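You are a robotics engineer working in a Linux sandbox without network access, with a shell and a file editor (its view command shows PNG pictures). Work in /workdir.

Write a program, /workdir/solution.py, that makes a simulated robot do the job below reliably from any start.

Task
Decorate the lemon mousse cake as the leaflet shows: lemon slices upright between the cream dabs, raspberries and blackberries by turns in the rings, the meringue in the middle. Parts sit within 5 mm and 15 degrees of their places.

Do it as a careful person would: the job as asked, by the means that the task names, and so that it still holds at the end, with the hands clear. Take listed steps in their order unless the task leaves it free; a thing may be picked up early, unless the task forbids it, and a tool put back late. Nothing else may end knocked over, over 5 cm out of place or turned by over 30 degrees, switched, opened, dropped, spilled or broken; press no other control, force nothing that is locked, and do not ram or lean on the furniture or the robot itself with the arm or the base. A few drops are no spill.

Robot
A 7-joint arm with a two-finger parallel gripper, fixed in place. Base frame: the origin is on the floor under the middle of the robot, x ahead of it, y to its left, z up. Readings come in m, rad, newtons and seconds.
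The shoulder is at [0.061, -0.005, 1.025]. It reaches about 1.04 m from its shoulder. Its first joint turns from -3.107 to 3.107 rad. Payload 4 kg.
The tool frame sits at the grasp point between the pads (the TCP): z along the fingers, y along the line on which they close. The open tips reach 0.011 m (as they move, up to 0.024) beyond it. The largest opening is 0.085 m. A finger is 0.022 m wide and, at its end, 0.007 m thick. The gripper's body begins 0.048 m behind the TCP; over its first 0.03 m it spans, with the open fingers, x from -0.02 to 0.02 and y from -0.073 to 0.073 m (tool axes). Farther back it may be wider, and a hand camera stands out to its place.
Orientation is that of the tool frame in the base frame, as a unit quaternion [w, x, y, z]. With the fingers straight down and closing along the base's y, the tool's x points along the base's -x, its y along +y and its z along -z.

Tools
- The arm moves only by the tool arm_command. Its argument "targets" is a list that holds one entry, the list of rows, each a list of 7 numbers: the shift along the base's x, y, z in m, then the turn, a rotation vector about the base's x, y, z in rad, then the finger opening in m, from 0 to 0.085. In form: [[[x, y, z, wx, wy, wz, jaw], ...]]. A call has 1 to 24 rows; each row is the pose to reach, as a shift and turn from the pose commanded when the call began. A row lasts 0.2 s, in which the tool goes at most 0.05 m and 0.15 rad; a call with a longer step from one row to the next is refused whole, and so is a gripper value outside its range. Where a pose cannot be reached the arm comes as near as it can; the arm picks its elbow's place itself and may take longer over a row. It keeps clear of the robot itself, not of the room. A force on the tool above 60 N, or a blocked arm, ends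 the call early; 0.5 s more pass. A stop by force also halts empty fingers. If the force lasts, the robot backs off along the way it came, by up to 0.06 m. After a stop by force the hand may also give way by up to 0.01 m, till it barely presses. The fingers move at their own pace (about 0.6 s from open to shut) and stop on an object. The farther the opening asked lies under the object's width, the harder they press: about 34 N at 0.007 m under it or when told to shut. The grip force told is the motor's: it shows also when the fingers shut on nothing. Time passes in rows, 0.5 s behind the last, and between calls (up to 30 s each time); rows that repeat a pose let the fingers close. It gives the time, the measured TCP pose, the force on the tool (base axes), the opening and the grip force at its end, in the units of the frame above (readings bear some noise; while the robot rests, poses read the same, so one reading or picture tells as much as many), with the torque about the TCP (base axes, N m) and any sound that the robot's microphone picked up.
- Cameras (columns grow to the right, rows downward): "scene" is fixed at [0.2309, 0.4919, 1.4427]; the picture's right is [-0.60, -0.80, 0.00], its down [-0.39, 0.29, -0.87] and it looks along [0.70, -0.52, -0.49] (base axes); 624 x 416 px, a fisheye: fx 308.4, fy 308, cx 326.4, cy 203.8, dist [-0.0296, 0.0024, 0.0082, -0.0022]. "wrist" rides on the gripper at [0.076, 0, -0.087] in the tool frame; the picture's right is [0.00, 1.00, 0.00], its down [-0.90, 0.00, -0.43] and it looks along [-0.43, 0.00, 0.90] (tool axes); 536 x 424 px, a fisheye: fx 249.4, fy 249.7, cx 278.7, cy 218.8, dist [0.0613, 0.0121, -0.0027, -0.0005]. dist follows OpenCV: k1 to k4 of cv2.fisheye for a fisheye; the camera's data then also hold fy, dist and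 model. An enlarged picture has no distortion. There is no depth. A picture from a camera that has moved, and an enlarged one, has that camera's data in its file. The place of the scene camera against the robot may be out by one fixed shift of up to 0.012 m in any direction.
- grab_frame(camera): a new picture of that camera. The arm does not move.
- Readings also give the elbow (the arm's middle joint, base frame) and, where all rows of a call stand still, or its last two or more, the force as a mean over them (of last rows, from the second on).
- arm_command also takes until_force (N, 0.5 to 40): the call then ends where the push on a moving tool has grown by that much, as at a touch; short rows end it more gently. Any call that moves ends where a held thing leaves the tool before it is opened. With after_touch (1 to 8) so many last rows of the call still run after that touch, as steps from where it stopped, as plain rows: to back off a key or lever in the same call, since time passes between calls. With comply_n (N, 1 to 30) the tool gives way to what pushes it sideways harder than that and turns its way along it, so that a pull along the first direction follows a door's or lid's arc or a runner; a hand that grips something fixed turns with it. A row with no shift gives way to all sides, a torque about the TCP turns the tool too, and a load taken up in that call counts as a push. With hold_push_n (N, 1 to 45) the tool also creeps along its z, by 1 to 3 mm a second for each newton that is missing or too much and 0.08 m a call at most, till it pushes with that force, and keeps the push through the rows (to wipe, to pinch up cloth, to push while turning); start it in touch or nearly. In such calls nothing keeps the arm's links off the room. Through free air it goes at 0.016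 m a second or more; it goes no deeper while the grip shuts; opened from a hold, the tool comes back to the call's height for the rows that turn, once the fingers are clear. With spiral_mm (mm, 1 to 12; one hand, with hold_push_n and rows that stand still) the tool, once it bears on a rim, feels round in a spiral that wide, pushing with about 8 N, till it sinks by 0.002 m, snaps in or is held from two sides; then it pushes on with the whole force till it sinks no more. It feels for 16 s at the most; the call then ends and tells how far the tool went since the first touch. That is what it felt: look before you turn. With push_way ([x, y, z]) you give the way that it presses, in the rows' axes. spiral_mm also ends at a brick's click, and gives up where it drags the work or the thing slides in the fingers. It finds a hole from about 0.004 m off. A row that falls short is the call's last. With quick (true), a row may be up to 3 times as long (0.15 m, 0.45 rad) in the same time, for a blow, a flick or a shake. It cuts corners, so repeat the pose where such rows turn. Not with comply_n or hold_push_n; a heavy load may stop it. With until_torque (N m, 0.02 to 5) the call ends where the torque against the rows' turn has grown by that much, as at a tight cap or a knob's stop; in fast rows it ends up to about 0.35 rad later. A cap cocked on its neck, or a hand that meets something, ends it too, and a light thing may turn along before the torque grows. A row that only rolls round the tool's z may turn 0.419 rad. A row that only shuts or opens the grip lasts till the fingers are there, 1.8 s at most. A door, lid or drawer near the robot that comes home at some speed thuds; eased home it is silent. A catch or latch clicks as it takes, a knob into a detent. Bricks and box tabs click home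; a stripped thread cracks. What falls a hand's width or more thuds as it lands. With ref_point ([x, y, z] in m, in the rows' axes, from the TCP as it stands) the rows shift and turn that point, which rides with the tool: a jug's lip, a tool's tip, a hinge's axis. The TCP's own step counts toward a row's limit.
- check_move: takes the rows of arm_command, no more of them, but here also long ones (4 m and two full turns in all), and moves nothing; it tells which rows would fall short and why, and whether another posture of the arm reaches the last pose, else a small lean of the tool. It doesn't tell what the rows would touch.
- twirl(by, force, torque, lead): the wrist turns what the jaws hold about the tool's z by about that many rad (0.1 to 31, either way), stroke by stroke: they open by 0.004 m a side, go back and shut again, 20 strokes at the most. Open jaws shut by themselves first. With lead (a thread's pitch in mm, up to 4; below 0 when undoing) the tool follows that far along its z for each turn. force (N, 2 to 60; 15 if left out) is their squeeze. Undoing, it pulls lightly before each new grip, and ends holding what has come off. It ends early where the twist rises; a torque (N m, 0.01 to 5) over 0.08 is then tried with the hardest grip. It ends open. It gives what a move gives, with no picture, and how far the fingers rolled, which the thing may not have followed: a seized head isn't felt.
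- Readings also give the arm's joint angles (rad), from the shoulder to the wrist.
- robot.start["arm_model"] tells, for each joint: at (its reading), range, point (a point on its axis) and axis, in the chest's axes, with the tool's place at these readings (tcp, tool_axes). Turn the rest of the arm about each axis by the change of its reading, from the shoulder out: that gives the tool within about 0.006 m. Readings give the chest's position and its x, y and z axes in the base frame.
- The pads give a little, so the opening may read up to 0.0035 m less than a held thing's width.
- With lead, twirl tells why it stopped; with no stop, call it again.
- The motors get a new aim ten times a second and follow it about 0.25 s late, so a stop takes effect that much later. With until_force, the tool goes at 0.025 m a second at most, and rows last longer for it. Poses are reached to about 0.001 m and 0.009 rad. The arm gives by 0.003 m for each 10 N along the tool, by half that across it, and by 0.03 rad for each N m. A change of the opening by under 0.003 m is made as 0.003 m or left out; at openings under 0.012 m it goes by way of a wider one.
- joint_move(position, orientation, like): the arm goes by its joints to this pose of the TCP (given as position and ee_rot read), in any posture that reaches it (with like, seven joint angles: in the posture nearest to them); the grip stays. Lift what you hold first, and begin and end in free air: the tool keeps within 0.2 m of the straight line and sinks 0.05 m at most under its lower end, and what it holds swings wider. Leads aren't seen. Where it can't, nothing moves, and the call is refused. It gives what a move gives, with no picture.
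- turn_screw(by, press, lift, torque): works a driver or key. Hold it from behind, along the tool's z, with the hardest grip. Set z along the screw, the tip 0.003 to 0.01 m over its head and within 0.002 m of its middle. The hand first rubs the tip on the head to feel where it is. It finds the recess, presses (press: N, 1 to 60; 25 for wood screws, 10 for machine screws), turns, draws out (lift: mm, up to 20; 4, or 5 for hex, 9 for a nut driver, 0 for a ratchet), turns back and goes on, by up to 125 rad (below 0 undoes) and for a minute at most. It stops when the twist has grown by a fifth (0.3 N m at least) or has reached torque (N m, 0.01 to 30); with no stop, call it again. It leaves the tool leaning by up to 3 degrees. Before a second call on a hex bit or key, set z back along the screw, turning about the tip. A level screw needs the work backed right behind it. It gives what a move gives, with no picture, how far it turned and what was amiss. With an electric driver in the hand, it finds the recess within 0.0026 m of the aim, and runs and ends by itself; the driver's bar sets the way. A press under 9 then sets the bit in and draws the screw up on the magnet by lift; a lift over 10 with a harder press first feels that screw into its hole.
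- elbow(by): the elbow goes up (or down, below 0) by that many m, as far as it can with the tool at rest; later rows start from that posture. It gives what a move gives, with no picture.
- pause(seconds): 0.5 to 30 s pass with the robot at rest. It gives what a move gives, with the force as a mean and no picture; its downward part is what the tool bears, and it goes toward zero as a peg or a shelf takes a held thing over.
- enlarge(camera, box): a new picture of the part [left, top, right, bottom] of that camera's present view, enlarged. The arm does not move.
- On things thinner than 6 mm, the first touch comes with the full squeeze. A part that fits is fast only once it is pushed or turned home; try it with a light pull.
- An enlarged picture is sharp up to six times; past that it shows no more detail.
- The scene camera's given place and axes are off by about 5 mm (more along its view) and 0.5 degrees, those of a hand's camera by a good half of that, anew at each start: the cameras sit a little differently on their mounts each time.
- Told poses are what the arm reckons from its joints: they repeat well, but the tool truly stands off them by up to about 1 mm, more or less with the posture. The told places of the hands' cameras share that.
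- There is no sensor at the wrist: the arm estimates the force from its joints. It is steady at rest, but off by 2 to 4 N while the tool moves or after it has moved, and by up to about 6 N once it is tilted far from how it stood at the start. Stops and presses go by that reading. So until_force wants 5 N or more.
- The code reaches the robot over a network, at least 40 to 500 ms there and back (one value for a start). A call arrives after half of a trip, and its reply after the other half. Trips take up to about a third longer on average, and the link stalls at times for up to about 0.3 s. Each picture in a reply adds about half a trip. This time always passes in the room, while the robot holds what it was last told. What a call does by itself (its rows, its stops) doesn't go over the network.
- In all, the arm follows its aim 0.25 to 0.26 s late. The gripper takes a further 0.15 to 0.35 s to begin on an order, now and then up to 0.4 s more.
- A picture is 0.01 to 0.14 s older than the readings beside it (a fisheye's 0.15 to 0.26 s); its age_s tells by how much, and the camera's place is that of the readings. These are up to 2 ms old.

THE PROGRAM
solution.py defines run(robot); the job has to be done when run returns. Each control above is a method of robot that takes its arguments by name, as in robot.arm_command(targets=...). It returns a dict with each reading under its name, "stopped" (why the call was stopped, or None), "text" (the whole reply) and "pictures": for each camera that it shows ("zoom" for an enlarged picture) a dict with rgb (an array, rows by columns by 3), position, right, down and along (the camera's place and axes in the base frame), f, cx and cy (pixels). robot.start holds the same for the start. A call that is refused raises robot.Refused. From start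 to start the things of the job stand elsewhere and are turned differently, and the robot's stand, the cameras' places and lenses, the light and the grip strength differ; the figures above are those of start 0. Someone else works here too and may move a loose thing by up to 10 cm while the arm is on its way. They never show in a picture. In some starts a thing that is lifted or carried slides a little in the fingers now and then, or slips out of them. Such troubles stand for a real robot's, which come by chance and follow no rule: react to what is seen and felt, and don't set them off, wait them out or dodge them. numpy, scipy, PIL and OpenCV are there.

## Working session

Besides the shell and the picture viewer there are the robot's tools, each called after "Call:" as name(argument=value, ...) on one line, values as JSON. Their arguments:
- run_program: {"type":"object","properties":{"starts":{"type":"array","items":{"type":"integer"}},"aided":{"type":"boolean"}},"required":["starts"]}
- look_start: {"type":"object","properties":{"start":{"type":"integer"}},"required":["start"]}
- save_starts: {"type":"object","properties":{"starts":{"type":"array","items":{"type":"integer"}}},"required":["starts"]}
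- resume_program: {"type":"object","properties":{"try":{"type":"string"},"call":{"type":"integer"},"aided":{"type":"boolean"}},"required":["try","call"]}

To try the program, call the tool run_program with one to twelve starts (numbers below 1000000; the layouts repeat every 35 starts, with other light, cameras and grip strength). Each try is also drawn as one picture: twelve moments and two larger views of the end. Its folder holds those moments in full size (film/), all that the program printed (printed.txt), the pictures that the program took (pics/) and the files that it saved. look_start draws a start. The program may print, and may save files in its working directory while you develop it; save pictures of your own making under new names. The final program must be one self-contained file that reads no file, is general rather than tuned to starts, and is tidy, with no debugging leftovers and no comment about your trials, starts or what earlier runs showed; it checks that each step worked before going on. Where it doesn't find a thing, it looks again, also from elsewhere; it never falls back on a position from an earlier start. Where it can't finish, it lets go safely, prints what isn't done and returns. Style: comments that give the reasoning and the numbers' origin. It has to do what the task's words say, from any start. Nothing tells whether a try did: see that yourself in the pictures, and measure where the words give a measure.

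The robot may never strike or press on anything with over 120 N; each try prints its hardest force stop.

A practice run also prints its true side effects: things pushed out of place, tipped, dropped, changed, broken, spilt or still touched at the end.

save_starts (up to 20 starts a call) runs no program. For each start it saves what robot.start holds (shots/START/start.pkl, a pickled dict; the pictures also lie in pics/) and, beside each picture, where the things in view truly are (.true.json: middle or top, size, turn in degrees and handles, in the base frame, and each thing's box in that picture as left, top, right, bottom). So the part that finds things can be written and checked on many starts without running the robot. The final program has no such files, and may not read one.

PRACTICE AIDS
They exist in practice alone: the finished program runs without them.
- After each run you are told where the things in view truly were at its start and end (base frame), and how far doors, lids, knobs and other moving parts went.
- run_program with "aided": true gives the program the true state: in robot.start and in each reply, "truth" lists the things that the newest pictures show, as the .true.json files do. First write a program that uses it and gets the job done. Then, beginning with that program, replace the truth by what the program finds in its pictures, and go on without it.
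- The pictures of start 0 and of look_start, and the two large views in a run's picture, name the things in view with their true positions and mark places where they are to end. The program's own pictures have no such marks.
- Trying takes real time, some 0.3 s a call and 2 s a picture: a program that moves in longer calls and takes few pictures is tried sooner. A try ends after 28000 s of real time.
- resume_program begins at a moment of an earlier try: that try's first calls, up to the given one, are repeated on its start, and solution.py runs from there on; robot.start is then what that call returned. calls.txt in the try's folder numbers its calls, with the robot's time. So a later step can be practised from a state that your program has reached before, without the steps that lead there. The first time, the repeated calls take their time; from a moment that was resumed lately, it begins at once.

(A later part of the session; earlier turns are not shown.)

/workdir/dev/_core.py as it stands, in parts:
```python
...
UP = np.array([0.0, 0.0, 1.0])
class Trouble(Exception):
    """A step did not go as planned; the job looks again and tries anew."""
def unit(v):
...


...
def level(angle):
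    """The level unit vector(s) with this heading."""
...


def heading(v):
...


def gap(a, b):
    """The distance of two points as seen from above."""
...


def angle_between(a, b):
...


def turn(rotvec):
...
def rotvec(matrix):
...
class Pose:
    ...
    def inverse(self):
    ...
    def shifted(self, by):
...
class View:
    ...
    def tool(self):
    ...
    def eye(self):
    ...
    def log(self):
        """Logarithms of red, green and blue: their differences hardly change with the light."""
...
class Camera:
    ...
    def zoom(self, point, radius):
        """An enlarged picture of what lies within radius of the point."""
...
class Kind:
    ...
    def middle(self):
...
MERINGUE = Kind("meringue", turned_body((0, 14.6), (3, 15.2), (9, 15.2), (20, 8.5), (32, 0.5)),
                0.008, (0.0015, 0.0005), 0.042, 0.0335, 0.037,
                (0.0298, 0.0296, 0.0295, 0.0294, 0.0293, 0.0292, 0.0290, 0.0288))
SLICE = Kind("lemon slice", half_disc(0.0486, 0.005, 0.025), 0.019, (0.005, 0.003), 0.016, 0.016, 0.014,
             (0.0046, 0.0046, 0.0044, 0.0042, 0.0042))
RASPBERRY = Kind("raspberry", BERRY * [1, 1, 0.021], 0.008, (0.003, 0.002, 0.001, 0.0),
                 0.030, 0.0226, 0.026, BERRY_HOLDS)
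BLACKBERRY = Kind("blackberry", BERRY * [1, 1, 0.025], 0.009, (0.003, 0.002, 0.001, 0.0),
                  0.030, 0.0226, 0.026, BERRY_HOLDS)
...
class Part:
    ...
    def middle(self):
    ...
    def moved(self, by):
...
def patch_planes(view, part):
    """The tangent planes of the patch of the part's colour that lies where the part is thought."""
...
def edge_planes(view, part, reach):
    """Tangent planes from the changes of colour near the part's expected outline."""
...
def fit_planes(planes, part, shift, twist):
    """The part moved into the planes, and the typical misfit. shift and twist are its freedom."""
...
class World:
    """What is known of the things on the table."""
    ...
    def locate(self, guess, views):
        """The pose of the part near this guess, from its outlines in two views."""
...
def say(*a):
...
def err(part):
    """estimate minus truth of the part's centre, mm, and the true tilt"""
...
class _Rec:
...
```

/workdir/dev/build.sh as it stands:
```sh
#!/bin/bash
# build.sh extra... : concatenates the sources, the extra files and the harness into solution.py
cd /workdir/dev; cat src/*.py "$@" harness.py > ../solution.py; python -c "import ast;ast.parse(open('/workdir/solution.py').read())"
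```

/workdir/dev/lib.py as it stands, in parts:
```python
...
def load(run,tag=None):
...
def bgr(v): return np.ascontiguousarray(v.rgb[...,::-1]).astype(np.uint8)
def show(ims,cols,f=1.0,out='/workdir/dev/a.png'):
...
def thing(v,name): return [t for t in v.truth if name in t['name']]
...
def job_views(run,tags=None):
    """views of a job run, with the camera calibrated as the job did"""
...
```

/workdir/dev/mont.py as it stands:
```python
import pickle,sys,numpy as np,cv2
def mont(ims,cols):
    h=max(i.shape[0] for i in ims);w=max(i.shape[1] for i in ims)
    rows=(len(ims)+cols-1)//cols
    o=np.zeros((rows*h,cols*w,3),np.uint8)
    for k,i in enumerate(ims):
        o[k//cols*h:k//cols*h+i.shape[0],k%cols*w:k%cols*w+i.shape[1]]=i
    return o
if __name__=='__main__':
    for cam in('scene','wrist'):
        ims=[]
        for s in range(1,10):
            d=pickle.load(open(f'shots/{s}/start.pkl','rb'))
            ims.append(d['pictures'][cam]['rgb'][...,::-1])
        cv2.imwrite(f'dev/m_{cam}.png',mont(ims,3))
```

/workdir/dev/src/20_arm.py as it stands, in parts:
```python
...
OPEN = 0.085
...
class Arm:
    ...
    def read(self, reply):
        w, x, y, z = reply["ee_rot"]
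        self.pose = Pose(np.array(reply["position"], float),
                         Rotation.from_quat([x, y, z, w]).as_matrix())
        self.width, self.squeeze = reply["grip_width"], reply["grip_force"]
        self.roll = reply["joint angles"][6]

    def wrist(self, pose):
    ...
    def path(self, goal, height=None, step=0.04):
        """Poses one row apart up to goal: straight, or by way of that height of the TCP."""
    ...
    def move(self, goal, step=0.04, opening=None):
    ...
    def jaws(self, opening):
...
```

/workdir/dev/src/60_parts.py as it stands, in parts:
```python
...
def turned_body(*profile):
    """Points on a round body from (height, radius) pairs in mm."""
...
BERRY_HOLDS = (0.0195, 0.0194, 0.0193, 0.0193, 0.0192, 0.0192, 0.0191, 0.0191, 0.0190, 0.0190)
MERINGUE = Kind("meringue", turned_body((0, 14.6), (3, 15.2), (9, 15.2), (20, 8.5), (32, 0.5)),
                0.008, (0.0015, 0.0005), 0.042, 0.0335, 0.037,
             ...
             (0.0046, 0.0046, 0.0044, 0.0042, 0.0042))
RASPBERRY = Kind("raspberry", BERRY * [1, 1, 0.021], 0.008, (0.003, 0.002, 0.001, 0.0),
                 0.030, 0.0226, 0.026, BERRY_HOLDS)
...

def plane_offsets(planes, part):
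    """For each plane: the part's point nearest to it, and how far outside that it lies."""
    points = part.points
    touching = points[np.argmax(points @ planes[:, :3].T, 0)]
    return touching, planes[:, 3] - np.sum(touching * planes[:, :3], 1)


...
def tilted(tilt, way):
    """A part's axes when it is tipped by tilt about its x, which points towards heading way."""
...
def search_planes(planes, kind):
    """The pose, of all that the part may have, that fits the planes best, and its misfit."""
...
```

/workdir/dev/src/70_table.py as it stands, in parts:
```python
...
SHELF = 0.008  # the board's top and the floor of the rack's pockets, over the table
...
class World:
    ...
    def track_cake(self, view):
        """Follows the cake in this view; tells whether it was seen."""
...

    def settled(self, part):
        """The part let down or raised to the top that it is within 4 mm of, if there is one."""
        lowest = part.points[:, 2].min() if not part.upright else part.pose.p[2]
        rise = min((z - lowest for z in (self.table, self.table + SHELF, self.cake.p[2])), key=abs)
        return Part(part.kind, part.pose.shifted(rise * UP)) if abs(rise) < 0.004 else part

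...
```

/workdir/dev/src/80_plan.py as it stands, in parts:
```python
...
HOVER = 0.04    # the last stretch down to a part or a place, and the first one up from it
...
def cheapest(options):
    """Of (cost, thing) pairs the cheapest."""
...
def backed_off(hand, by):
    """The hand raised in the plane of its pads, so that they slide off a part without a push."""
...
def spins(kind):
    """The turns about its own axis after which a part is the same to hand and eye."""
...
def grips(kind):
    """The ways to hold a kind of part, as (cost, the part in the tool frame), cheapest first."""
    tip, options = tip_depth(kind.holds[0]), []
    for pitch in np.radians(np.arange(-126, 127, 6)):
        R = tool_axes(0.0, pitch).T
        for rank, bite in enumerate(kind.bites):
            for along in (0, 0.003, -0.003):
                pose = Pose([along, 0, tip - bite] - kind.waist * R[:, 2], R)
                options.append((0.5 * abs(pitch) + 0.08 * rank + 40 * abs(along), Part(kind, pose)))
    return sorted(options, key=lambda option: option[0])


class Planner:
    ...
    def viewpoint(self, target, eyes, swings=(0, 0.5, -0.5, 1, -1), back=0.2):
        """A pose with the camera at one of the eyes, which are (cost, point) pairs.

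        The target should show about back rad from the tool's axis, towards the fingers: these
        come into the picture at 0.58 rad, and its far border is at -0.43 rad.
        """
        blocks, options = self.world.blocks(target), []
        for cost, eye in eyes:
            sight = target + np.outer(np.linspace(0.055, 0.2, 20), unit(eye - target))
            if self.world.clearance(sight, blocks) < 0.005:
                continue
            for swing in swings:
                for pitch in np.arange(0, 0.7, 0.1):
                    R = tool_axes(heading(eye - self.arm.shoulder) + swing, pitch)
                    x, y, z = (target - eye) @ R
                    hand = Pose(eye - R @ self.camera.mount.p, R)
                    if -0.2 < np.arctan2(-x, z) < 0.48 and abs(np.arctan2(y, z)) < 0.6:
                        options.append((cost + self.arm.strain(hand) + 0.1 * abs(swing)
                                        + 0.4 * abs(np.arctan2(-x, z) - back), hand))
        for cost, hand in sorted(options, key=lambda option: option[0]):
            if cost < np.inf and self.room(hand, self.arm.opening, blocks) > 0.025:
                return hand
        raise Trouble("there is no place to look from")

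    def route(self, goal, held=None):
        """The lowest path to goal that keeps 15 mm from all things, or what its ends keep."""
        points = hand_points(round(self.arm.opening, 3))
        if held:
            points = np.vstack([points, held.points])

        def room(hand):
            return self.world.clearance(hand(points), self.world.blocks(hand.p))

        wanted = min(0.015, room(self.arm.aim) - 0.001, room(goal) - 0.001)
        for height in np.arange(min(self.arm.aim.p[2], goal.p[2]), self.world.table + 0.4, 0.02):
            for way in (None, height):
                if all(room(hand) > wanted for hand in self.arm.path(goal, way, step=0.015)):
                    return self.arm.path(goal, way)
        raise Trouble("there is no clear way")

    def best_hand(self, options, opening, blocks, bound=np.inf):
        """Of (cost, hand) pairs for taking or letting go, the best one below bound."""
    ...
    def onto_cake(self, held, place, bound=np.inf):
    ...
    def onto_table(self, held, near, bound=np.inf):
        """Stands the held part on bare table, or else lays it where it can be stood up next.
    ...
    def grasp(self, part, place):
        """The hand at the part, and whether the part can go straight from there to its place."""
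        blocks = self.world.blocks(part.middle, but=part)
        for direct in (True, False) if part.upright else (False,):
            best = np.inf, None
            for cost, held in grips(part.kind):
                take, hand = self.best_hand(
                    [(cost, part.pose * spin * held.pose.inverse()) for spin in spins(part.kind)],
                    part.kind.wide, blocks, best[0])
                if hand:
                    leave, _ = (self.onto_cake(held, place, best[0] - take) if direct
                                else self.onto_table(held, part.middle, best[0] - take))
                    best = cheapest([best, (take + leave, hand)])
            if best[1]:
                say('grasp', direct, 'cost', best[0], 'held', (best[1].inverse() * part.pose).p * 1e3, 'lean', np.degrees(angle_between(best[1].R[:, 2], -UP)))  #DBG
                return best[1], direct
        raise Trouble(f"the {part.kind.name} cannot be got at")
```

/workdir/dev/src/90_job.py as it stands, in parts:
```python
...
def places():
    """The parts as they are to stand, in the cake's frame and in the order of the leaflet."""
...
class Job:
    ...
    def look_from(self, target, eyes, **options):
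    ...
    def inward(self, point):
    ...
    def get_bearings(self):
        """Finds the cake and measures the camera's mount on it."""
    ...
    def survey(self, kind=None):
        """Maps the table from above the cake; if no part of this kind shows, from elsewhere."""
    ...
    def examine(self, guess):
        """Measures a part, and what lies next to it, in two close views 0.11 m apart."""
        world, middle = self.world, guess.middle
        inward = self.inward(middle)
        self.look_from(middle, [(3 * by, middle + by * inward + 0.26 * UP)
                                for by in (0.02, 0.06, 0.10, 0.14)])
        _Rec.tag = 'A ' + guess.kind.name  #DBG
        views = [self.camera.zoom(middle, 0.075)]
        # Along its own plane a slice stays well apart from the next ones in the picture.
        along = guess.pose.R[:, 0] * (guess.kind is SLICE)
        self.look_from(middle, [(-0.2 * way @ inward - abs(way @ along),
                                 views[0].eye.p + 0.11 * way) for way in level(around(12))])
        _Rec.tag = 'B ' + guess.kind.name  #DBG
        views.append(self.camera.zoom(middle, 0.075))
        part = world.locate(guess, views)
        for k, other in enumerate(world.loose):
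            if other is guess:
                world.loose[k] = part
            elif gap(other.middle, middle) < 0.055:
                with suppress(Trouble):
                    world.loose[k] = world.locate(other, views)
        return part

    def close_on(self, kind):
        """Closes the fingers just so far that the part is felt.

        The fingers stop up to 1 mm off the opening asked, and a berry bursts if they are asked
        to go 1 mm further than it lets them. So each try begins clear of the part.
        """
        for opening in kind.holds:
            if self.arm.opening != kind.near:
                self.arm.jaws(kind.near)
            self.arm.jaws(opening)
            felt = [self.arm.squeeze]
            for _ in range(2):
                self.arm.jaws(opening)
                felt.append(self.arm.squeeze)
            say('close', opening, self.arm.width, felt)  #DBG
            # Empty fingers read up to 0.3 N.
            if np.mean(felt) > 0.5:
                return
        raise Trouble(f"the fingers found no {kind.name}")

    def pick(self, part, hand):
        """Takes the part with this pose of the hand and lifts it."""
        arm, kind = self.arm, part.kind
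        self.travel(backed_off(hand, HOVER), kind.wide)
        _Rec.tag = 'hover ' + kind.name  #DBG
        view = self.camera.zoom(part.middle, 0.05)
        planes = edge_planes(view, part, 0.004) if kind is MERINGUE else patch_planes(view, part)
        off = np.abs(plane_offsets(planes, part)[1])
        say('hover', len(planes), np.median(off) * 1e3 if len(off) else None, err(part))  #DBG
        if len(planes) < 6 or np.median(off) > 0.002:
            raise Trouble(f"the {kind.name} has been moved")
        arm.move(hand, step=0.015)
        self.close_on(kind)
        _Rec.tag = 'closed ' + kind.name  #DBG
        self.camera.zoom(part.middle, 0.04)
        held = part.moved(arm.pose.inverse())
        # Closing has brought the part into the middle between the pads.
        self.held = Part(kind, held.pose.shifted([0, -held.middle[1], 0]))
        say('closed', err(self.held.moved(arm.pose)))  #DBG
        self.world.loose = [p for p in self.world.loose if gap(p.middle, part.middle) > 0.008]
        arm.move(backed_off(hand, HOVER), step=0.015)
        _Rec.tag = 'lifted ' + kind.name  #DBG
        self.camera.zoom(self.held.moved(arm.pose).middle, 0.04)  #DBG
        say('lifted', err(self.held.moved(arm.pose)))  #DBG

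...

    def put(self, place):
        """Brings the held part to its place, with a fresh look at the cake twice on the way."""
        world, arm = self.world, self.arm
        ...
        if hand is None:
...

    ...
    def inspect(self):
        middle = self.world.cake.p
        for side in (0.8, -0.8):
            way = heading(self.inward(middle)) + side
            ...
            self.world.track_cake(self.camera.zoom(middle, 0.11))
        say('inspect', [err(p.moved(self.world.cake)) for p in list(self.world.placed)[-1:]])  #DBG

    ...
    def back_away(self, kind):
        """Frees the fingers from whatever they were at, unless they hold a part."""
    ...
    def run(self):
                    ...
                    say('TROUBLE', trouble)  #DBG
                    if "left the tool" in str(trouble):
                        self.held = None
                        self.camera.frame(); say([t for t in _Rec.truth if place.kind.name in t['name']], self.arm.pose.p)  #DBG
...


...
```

View /workdir/dev/a.png

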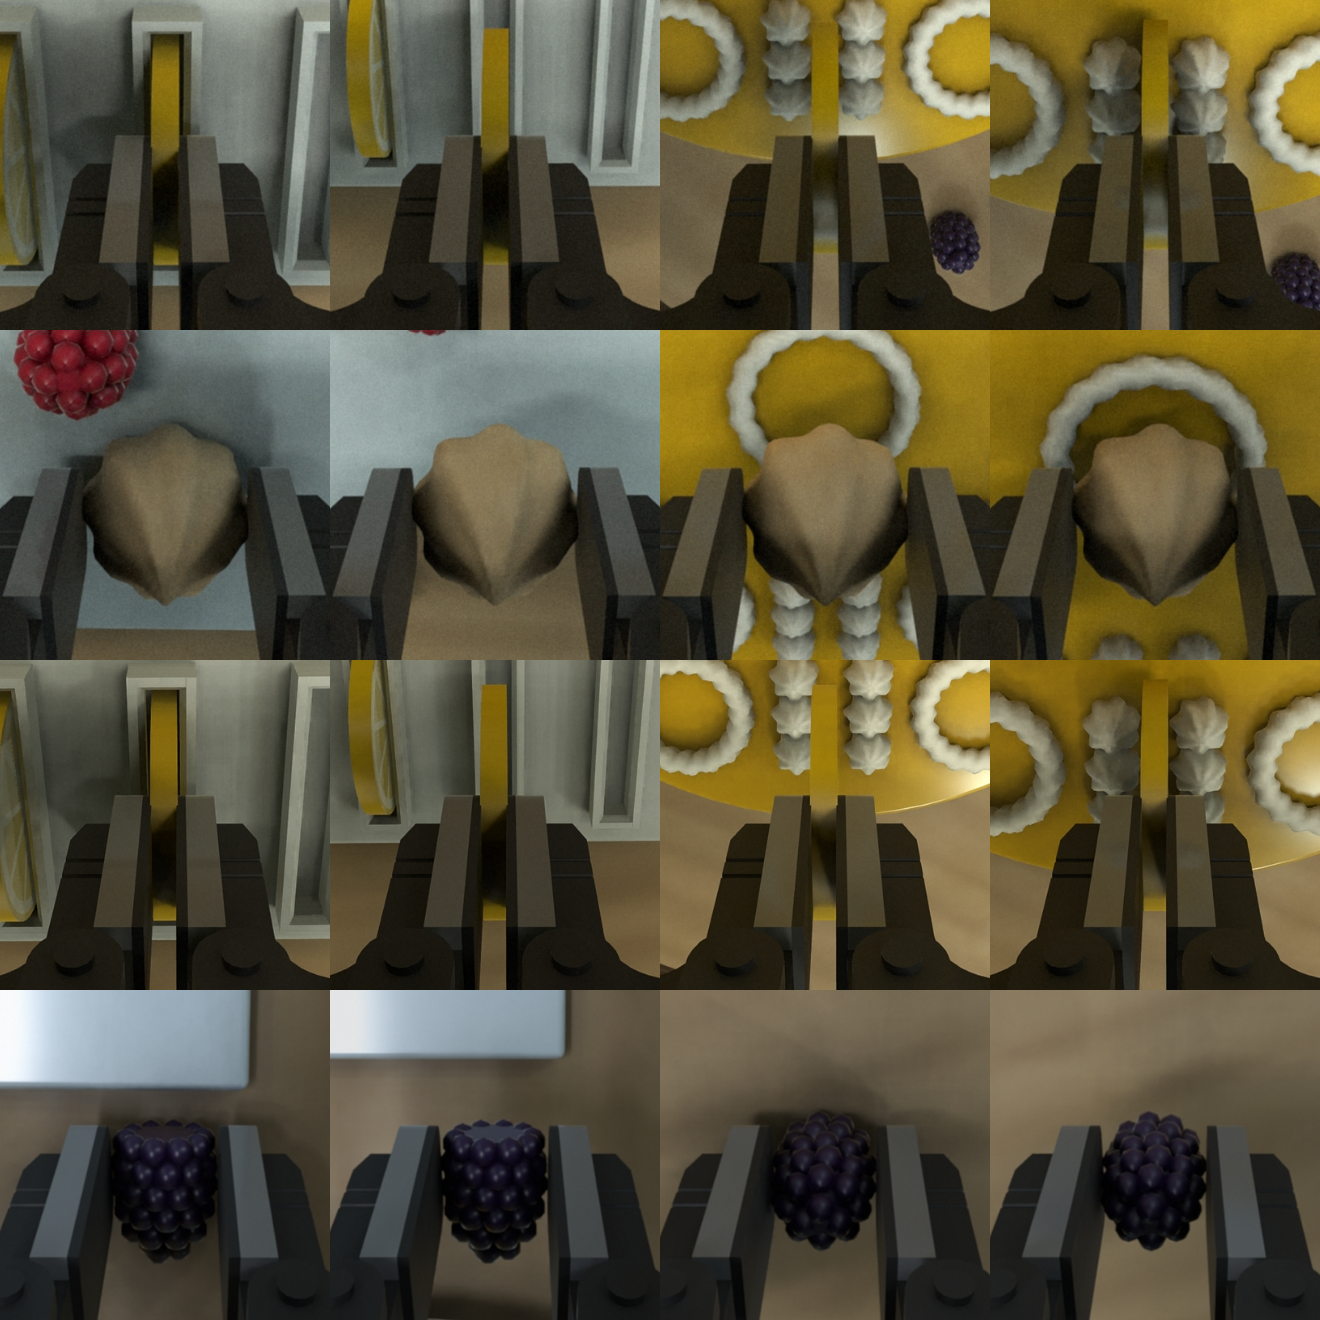

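```bash
cd /workdir/dev && cat > t_f.py <<'E'
import sys,glob,pickle,numpy as np
np.set_printoptions(precision=2,suppress=True,linewidth=200)
free=[]; 
for r in sorted(glob.glob('/workdir/runs/01[56]*')):
    L=pickle.load(open(r+'/log.pkl','rb')); out=[]; F={}
    for i,e in enumerate(L[1:],1):
        if e['call']!='arm_command': continue
        rep=e['reply']; k=e['tag'].split(' ',1)
        if k[0] in('survey','A','B','inspect'): free.append(rep['grip_force'])
        if k[0]=='over0' and L[i-1]['call']=='enlarge':
            prev=L[i-3]['reply']; out.append('%s%.1f'%(k[1][0],rep['contact_force'][2]-prev['contact_force'][2]))
        if k[0] in('closed','lifted','over12') and 'berry' in k[1] and e['kw']['targets'][0][0][6]<0.021: F.setdefault(e['kw']['targets'][0][0][6],[]); F.setdefault('s',[]).append(('|' if k[0]=='closed' else '')+'%.1f'%rep['grip_force'])
    print(r[14:],' '.join(out)); print('    ',' '.join(F['s']))
print(np.unique(free,return_counts=True))
E
python t_f.py
```

```text
015_start0 m-0.3 l0.9 l-1.3 l-0.6 l-0.1 l0.2 l0.7 r-0.5 r-1.2 r0.4 b0.1 b0.0 b0.8
     |1.2 1.2 0.9 |0.5 1.3 1.0 0.8 |1.1 0.7 0.9 |0.7 1.2 0.6 |0.7 0.6 0.3 |0.8 0.8 1.0 |0.5 0.1 0.2 |1.2 0.7 1.5 |1.1 0.9 0.7 |0.4 0.6 0.3
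015_start1 m1.7 l0.3 l-0.4 l1.5 l-1.3 l0.5 l1.3 r-0.6 r-0.8 r0.4 b1.2 b-0.6 b-0.7
     |1.2 1.0 0.7 |0.9 0.5 0.4 |0.2 0.1 0.5 |0.6 1.3 0.7 |1.2 0.6 1.1 |0.1 0.6 0.4 |0.7 0.5 1.1
016_start10 m0.1 l0.6 l-0.4 l-0.2 l0.8 l-0.3 r-0.5 r-0.9 r1.1 b-0.2 b0.0 b-0.4
     |1.6 1.3 1.5 |0.5 1.3 0.7 |0.3 0.0 1.1 |1.2 1.7 0.8 |1.3 1.2 0.4 |0.7 0.6 0.7 |0.1 0.3 0.4 |0.9 0.6 1.0
016_start17 m-1.1 l-2.9 l-0.9 l0.9 l2.4 l-0.1 l1.1 r0.5 r0.0 r0.3 b0.5 b-0.2 b1.3
     |1.2 1.7 1.2 |0.5 0.6 0.8 |1.0 1.6 0.9 |0.4 0.9 0.9 |0.5 1.5 0.9 |0.7 0.3 1.0 |0.6 0.5 0.9 |0.7 1.7 0.6 |1.7 1.2 1.7 |0.6 0.5 0.5 |0.6 0.9 0.2
016_start2 m-0.1 l1.0 l-0.4 l3.9 l3.0 l0.8 l0.2 r0.3 r1.9 r1.4 b0.7 b1.0 b0.3
     |0.4 0.2 0.5 |0.8 1.2 1.4 |0.6 0.3 0.5 |1.0 1.2 1.0 |1.2 0.7 1.0 1.0 |0.1 0.4 0.6 |1.1 1.0 0.9 |1.1 0.7 0.6 |0.5 0.9 1.5 |1.1 0.7 0.2 |0.9 1.0 1.4 1.1 |0.8 0.4 0.1
016_start25 m1.0 l0.3 l7.5 l-2.6 l4.6 l1.7 l-1.6 r1.9 r2.5 r-0.4 b-0.7 b-1.4 b-1.2
     |0.0 0.7 0.7 |1.1 1.2 1.7 |0.9 1.0 0.5 1.3 |1.5 1.4 1.5 |0.1 0.0 0.0 |1.0 0.9 0.7 |1.3 0.9 0.7 |0.2 0.7 0.9
016_start4 m-0.2 l0.2 l0.9 l-1.3 l-0.9 l-0.9 l-0.4 r1.7 r0.1 r0.7 b1.1 b-2.1 b0.8
     |0.2 0.4 0.8 |1.2 1.1 1.1 |0.9 0.8 1.0 |1.6 0.6 0.6 |1.5 1.4 1.1 |0.1 0.4 0.9 |1.4 0.8 0.8 |0.4 0.6 0.4
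016_start9 m0.3 l0.6 l0.3 l0.8 l1.0 l1.1 l-1.8 r-0.3 r0.2 r-0.6 b0.5 b0.9 b0.5
     |1.0 1.1 0.9 |1.0 0.7 1.2 |1.1 0.6 1.2 |1.0 0.7 1.1 |0.1 1.1 0.0 0.7 |0.9 1.0 1.1 |0.7 0.7 0.7
(array([0. , 0.1, 0.2]), array([306, 304,  37]))
```

```bash
cd /workdir/dev && cat > t_x.py <<'E'
from lib import *; import _core
K={k.name:k for k in(MERINGUE,SLICE,RASPBERRY,BLACKBERRY)}; rows={}
for run in['015_start0','015_start1','016_start2','016_start9','016_start10','016_start17']:
    cam,V,cake=job_views(run,['A ','B ','hover','closed','lifted']); w=World(cake,cam.arm.shoulder)
    for i,v in enumerate(V):
        if not v.tag.startswith('lifted'): continue
        a,b,h,c,l=V[i-4:i+1]; kind=K[v.tag.split(' ',1)[1]]
        t=min([t for t in thing(h,kind.name) if 'rack' not in t['name']],key=lambda t:gap(np.array(t['centre']),c.tool.p))
        if t['tilt']>3: continue
        p=w.locate(Part(kind,Pose(t['centre']-kind.middle,np.eye(3))),[a,b])
        if not p.upright: continue
        ahead=unit(np.cross(c.tool.R[:,1],UP)); ahead*=np.sign(ahead@c.tool.R[:,0])
        def dx(view,part,how):
            q=part
            for reach in(.003,.0015):
                try: pl=edge_planes(view,q,reach) if how=='e' else patch_planes(view,q)
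                except Trouble: return np.nan
                if kind is SLICE and view is not l: pl=pl[pl[:,2]>-0.06]
                if not len(pl): return np.nan
                q,m=fit_planes(pl,q,[.003,.003,0],[0,0,0])
            return (q.pose.p-part.pose.p)@ahead*1e3
        held=p.moved(c.tool.inverse()); held=Part(kind,held.pose.shifted([0,-held.middle[1],0]))
        rows.setdefault(kind.name,[]).append([(t['centre']-p.pose.p)@ahead*1e3,dx(h,p,'p'),dx(h,p,'e'),dx(c,held.moved(c.tool),'p'),dx(c,held.moved(c.tool),'e'),dx(l,held.moved(l.tool),'p'),dx(l,held.moved(l.tool),'e')])
print('truth hover(p,e) closed(p,e) lifted(p,e)')
for k,r in rows.items():
    r=np.array(r); print(k,len(r)); print(' mean',np.nanmean(r,0).round(2),'sd',np.nanstd(r,0).round(2)); d=r-r[:,-1:]; print(' minus lifted e: sd',np.nanstd(d,0).round(2),'max',np.nanmax(np.abs(d),0).round(1),'nan',np.isnan(r).sum(0))
print(np.array(rows['lemon slice'])[:8].round(1))
E
python t_x.py 2>&1 | grep -v Warn
```

```text
truth hover(p,e) closed(p,e) lifted(p,e)
meringue 6
 mean [-0.17 -1.07 -1.04 -0.56 -1.07 -0.31 -1.02] sd [0.62 0.45 0.45 0.33 0.27 0.27 0.29]
 minus lifted e: sd [0.38 0.37 0.31 0.4  0.2  0.14 0.  ] max [1.6 0.7 0.6 0.8 0.5 0.9 0. ] nan [0 0 0 0 0 0 0]
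lemon slice 35
 mean [-0.78 -1.27 -1.21 -0.   -0.86  0.02  0.08] sd [0.9  0.52 0.62 1.48 1.29 0.56 0.59]
 minus lifted e: sd [0.51 0.38 0.43 1.21 1.28 0.17 0.  ] max [2.  2.4 2.2 3.3 6.4 0.6 0. ] nan [0 0 0 1 0 1 0]
raspberry 20
 mean [-0.02 -0.11  0.15  0.38  0.32  0.33  0.34] sd [0.67 0.67 0.39 0.62 0.4  0.53 0.43]
 minus lifted e: sd [0.54 0.7  0.43 0.57 0.14 0.5  0.  ] max [1.2 2.5 1.1 2.  0.4 1.4 0. ] nan [0 0 0 0 0 0 0]
blackberry 18
 mean [-0.13  0.05  0.18  0.55  0.37  0.62  0.4 ] sd [0.55 0.3  0.34 0.38 0.37 0.42 0.43]
 minus lifted e: sd [0.36 0.33 0.28 0.12 0.12 0.12 0.  ] max [1.3 1.3 0.6 0.3 0.2 0.4 0. ] nan [0 0 0 0 0 0 0]
[[-2.1 -1.8 -1.8 -0.7 -1.6 -0.7 -0.6]
 [-2.2 -1.9 -1.9  0.5 -1.7 -0.7 -0.9]
 [-2.4 -2.2 -2.2 -1.6 -1.8 -0.8 -1. ]
 [-2.7 -2.1 -2.3 -1.5 -2.1 -1.1 -1. ]
 [-2.3 -2.3 -2.4 -1.5 -1.8 -1.  -0.9]
 [-2.2 -1.8 -1.1 -1.9 -1.7 -0.7 -0.9]
 [ 0.1 -1.3 -1.3  1.7 -0.7  0.5  0.6]
 [ 0.5 -0.6 -0.1 -0.  -0.3  0.9  0.8]]
```

```bash
cd /workdir/dev && cat > t_prof.py <<'E'
from lib import *; import _core
from scipy.optimize import least_squares
S=[]; ims=[]
for run in['015_start0','015_start1','016_start4','016_start9','016_start10','016_start17','016_start25']:
    cam,V,cake=job_views(run,['A mer','B mer','hover mer','inspect']); w=World(cake,cam.arm.shoulder); I=[v for v in V if v.tag=='inspect']; V=[v for v in V if v.tag!='inspect'][-3:]
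    t=thing(V[0],'meringue')[0]; p=w.locate(Part(MERINGUE,Pose(t['centre']-MERINGUE.middle,np.eye(3))),V[:2])
    pl=np.vstack([edge_planes(v,p,.0025) for v in V]); pl[:,3]-=pl[:,:3]@p.pose.p; S.append(pl)
    if run in('015_start0','016_start10'): ims+=[bgr(v) for v in I[-2:]]
H=np.array([0,3,6,9,12,16,20,26,32.])
def res(x):
    r=x[:len(H)]; out=[]
    for k,pl in enumerate(S):
        n=pl[:,:3]; sup=(np.outer(np.hypot(n[:,0],n[:,1]),r)+np.outer(n[:,2],H)).max(1)
        out.append(pl[:,3]*1e3-sup-n[:,:2]@x[len(H)+2*k:][:2])
    return np.concatenate(out)
x0=np.r_[np.interp(H,[0,3,9,20,32],[14.6,15.2,15.2,8.5,.5]),np.zeros(2*len(S))]
s=least_squares(res,x0,loss='soft_l1',f_scale=.7); print(np.c_[H,s.x[:len(H)]].T,s.x[len(H):].round(1),res(x0).std(),res(s.x).std())
P=np.vstack(S); r=res(x0); e=np.degrees(np.arcsin(P[:,2]))
for a in range(-40,40,10): m=(e>=a)&(e<a+10); print(a,m.sum(),np.median(r[m]).round(2) if m.any() else '',end='; ')
show(ims,2,1.1)
E
python t_prof.py
```

```text
[[ 0.      3.      6.      9.     12.     16.     20.     26.     32.    ]
 [14.1411 15.1087 14.8563 15.2442 12.6509 11.5321 10.2883  5.2982  0.6121]] [-0.  -0.2 -0.2 -0.1  0.  -0.3 -0.1 -0.3  0.1 -0.3 -0.2 -0.2  0.1 -0.5] 0.7594860963425049 0.6672230419112714
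-40 0 ; -30 66 -0.16; -20 140 -0.24; -10 154 0.04; 0 377 0.0; 10 86 -0.1; 20 155 0.52; 30 32 1.29; 
```

View /workdir/dev/a.png

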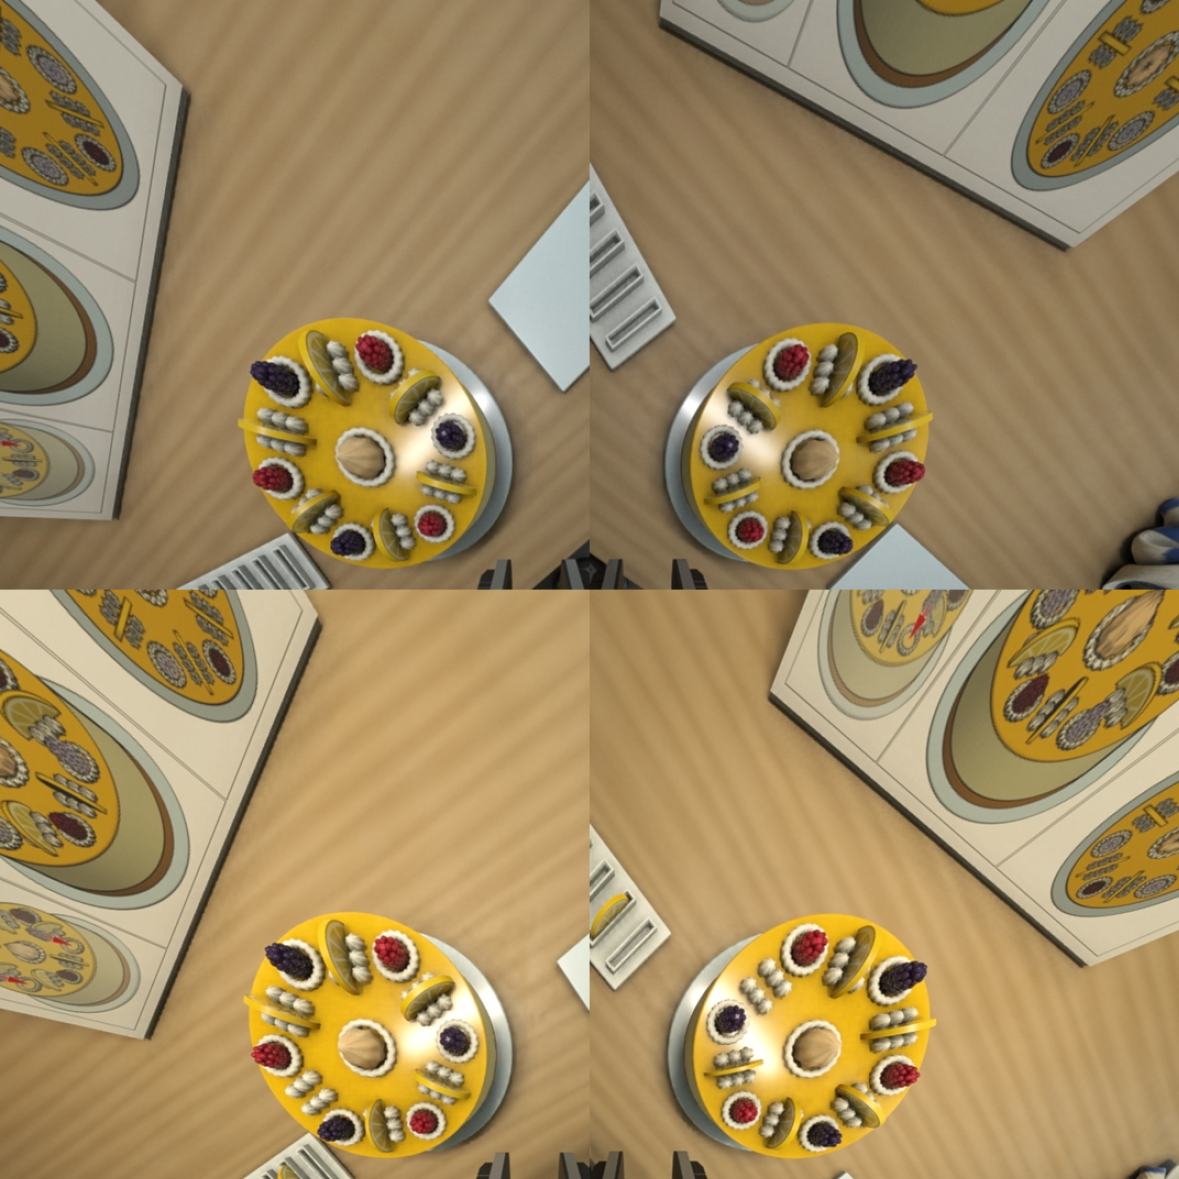

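```bash
cd /workdir/dev && python - <<'E'
p='src/20_arm.py'; s=open(p).read()
s=s.replace('''        self.roll = reply["joint angles"][6]
''','''        self.push = reply.get("mean force", reply["contact_force"])[2]
        self.roll = reply["joint angles"][6]
''')
s=s.rstrip('\n')+'''

    def squeezes(self, count):
        """Fresh readings of the grip force: up to 0.2 N if empty, else good to about 0.35 N."""
        for _ in range(count):
            self.read(self.robot.pause(seconds=0.5))
            yield self.squeeze

    def feels_something(self):
        return self.squeeze > 0.35 or any(squeeze > 0.35 for squeeze in self.squeezes(8))


'''
open(p,'w').write(s)

p='src/60_parts.py'; s=open(p).read()
s=s.replace("turned_body((0, 14.6), (3, 15.2), (9, 15.2), (20, 8.5), (32, 0.5))","turned_body((0, 14.2), (3, 15.1), (9, 15.2), (20, 10.3), (32, 0.6))")
s=s.replace("(0.003, 0.002, 0.001, 0.0)","(0.003, 0.002, 0.001)")
open(p,'w').write(s)

p='src/70_table.py'; s=open(p).read()
old=s[s.index("    def settled(self, part):"):]
s=s.replace(old,'''    def fit_standing(self, planes, guess):
        """The part fitted upright on the table, a shelf or the cake, and its misfit."""
        stood = Pose(guess.middle - guess.kind.middle, turn(heading(guess.pose.R[:, 0]) * UP))
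        part, _ = fit_planes(planes, Part(guess.kind, stood), [0.01] * 3, [0, 0, 0.2])
        # Two views tell a height to 2 mm, and the tops are 8 mm apart.
        rise = min((z - part.pose.p[2] for z in (self.table, self.table + SHELF, self.cake.p[2])),
                   key=abs)
        if abs(rise) > 0.004:
            return part, np.inf
        return fit_planes(planes, Part(part.kind, part.pose.shifted(rise * UP)),
                          [0.01, 0.01, 0], [0, 0, 0.2])

    def locate(self, guess, views):
        """The pose of the part near this guess, from its outlines in two views."""
        kind = guess.kind
        if kind is MERINGUE:
            part = guess
            for reach in (0.008, 0.004, 0.002):
                planes = np.vstack([edge_planes(view, part, reach) for view in views])
                part, misfit = fit_planes(planes, part, [0.01] * 3, [0, 0, 0])
        else:
            planes = np.vstack([patch_planes(view, guess) for view in views])
            part, misfit = search_planes(planes, kind)
        stood, stood_misfit = self.fit_standing(upper(planes, kind), part)
        # A berry's lean is told to 5 degrees. Of a standing slice only the rind has its colour.
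        if stood_misfit < (0.0012 if part.tilt < 0.2 else 0.0008 * (kind is SLICE)):
            part, misfit = stood, stood_misfit
        elif kind is not SLICE:  # of its like turns, the one with a level x
            part.pose.R = tilted(part.tilt, heading(part.axis) + np.pi / 2)
        say('locate', kind.name, part.pose.p, 'tilt', round(np.degrees(part.tilt)), 'misfit', misfit * 1e3, stood_misfit * 1e3, len(planes), err(part))  #DBG
        if len(planes) < 30 or misfit > 0.0012:
            raise Trouble(f"what lies there has not the shape of a {kind.name}")
        return part


''')
open(p,'w').write(s)
p='src/60_parts.py'; s=open(p).read()
s=s.replace('''def plane_offsets(''','''def upper(planes, kind):
    """Leaves out the planes that touch a standing slice's foot, which a pocket or cream hides."""
    return planes[planes[:, 2] > -0.06] if kind is SLICE else planes


def plane_offsets(''')
open(p,'w').write(s)

p='src/80_plan.py'; s=open(p).read()
s=s.replace("0.08 * rank + 40","0.08 * rank ** 2 + 40")
s=s.replace('''                                        + 0.4 * abs(np.arctan2(-x, z) - back), hand))''','''                                        + 0.4 * abs(np.arctan2(-x, z) - back)
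                                        + 0.4 * abs(np.arctan2(y, z)), hand))''')
s=s.replace("                    return self.arm.path(goal, way)","                    return self.arm.path(goal, way, step=0.03 if held else 0.04)")
old=s[s.index("        for direct in (True, False)"):]
s=s.replace(old,'''        best = np.inf, None
        # By way of the table the part can be taken anew, but that is a second chance to drop it.
        for direct, detour in ((True, 0), (False, 0.25))[not part.upright:]:
            for cost, held in grips(part.kind):
                take, hand = self.best_hand(
                    [(detour + cost, part.pose * spin * held.pose.inverse())
                     for spin in spins(part.kind)], part.kind.wide, blocks, best[0])
                if hand:
                    leave, _ = (self.onto_cake(held, place, best[0] - take) if direct
                                else self.onto_table(held, part.middle, best[0] - take))
                    best = cheapest([best, (take + leave, (hand, direct))])
        if best[1] is None:
            raise Trouble(f"the {part.kind.name} cannot be got at")
        say('grasp', best[1][1], 'cost', best[0], 'held', (best[1][0].inverse() * part.pose).p * 1e3, 'lean', np.degrees(angle_between(best[1][0].R[:, 2], -UP)))  #DBG
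        return best[1]


''')
open(p,'w').write(s)

p='src/90_job.py'; s=open(p).read()
s=s.replace('''        # Along its own plane a slice stays well apart from the next ones in the picture.
        along = guess.pose.R[:, 0] * (guess.kind is SLICE)
        self.look_from(middle, [(-0.2 * way @ inward - abs(way @ along),
''','''        # Seen at 45 degrees to its plane, a slice shows its arc and stays clear of the next one.
        x, y, _ = guess.pose.R.T * (guess.kind is SLICE)
        self.look_from(middle, [(-0.2 * way @ inward - 2 * abs((way @ x) * (way @ y)),
''')
old=s[s.index("            self.arm.jaws(opening)\n            felt"):s.index("        raise Trouble(f\"the fingers found no")]
s=s.replace(old,'''            self.arm.jaws(opening)
            felt = [self.arm.squeeze, *self.arm.squeezes(3)]
            say('close', opening, self.arm.width, felt)  #DBG
            if np.mean(felt) > 0.5:
                return
''')
old=s[s.index("        arm.move(hand, step=0.015)\n        self.close_on"):s.index("    def put(self")]
s=s.replace(old,'''        seen = part
        for reach in (0.003, 0.0015) if part.upright else ():
            seen, _ = fit_planes(upper(edge_planes(view, seen, reach), kind), seen,
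                                 [0.002, 0.002, 0], [0, 0, 0])
        hand = hand.shifted(seen.pose.p - part.pose.p)
        arm.move(hand, step=0.015)
        self.close_on(kind)
        held = seen.moved(arm.pose.inverse())
        # Closing has brought the part into the middle between the pads.
        self.held = Part(kind, held.pose.shifted([0, -held.middle[1], 0]))
        say('closed', err(self.held.moved(arm.pose)))  #DBG
        self.world.loose = [p for p in self.world.loose if gap(p.middle, part.middle) > 0.008]
        arm.move(backed_off(hand, HOVER), step=0.015)
        self.check_hold()
        say('lifted', err(self.held.moved(arm.pose)))  #DBG

    def check_hold(self):
        if not self.arm.feels_something():
            raise Trouble(f"the {self.held.kind.name} is no longer in the fingers")

    def let_go(self, hand):
        """Lowers the held part to where it touches, or at most to this pose, and lets it go.

        It may have slid down in the fingers. The arm's push grows by 3 N for each mm, its
        reading wanders by 1 N, and the cake dents from 7 N: so 1 mm steps, and a stop at 2.5 N.
        """
        arm, pushes = self.arm, []
        for height in np.arange(9, -1, -1) * 0.001:
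            arm.move(backed_off(hand, height), step=0.015)
            pushes.append(arm.push)
            if arm.push - np.median(pushes) > 2.5:
                break
        say('pushes', np.array(pushes), err(self.held.moved(arm.pose)))  #DBG
        arm.jaws(self.held.kind.free)
        self.held = None
        arm.move(backed_off(hand, HOVER), step=0.015)

''')
s=s.replace('''            self.camera.zoom(self.held.moved(arm.pose).middle, 0.04)
            say('over\'''','''            self.check_hold()
            say('over\'''')
old=s[s.index("        for side in (0.8, -0.8):"):s.index("        say('inspect'")]
s=s.replace(old,'''        self.arm.opening = OPEN
        for swing in (0.8, -0.8):
            way = heading(-self.inward(middle)) + swing
            self.look_from(middle, [(0, middle + 0.10 * level(way) + 0.23 * UP)],
                           swings=[0.85 * swing], back=0.4)
            _Rec.tag = 'inspect'  #DBG
            self.world.track_cake(self.camera.zoom(middle, 0.11))
''')
s=s.replace('''                    if "left the tool" in str(trouble):
''','''                    if self.held and not self.arm.feels_something():
''')
open(p,'w').write(s)
E
python - <<'E'
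import pickle
L=pickle.load(open('/workdir/runs/016_start2/log.pkl','rb')); print([k for k in L[32]['reply']])
E
cat > x_drop.py <<'E'
def run(robot):
    """places the meringue or drops it, then drops parts at various points of their routes and photographs them"""
    job=Job(robot); job.get_bearings(); w=job.world; arm=job.arm
    rng=np.random.default_rng(int(abs(arm.shoulder[0])*1e6)+int(w.cake.p[0]*1e3))
    for k,place in enumerate(job.places[:9]):
        try:
            job.survey(place.kind); T=[t for t in _Rec.truth if place.kind.name in t['name'] and 'rack' not in t['name'] and t['tilt']<2]
            G=[p for p in w.loose if p.kind is place.kind and (place.kind is not SLICE or gap(p.middle,w.rack.p)<0.09) and any(gap(p.middle,np.array(t['centre']))<.01 for t in T)]
            part=job.examine(min(G,key=lambda p:gap(p.middle,arm.shoulder))); hand,direct=job.planner.grasp(part,place); job.pick(part,hand)
            _,hand=job.planner.onto_cake(job.held,place); path=job.planner.route(backed_off(hand,HOVER),job.held)
            near=[i for i,q in enumerate(path) if gap(q.p,w.cake.p)<0.1]
            n=rng.choice(near) if k%2 else rng.integers(1,near[0]+1)
            rows=[[*(q.p-arm.aim.p),*rotvec(q.R@arm.aim.R.T),arm.opening if i<n-1 else arm.opening+0.012] for i,q in enumerate((path+path[-1:]*3)[:n+4][:24])]
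            r=robot.arm_command(targets=[[[float(v) for v in x] for x in rows]]); arm.read(r); arm.aim=arm.pose; arm.opening+=0.012; job.held=None
            before=[t['centre'] for t in T]
            job.survey(); T=[t for t in _Rec.truth if place.kind.name in t['name'] and 'rack' not in t['name']]
            say('DROP',place.kind.name,n,len(path),[(t['centre'],t['tilt'],round(float(gap(np.array(t['centre']),w.cake.p)),3)) for t in T if t['centre'] not in before and t['centre'] not in globals().setdefault('_seen',[])])
            new=[t for t in T if t['centre'] not in before and t['centre'] not in _seen]; _seen.extend(t['centre'] for t in T)
            job.inspect()
            for t in new[:1]:
                g=Part(place.kind,Pose(t['centre']-place.kind.middle,np.eye(3))); w.loose.append(g)
                with suppress(Trouble): job.examine(g)
        except Exception as e:
            say('TROUBLE',repr(e)); job.held=None
            with suppress(Trouble): job.back_away(place.kind)
    job.survey()
E
./build.sh x_drop.py
```

```text
['stopped', 'text', 'clock', 'position', 'ee_rot', 'contact_force', 'mean force', 'ft_torque', 'grip_width', 'grip_force', 'joint angles', 'elbow', "joints allow a turn about the tool's z of", 'chest position', 'chest axes', 'stopped in row 1', 'truth', 'pictures']
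```

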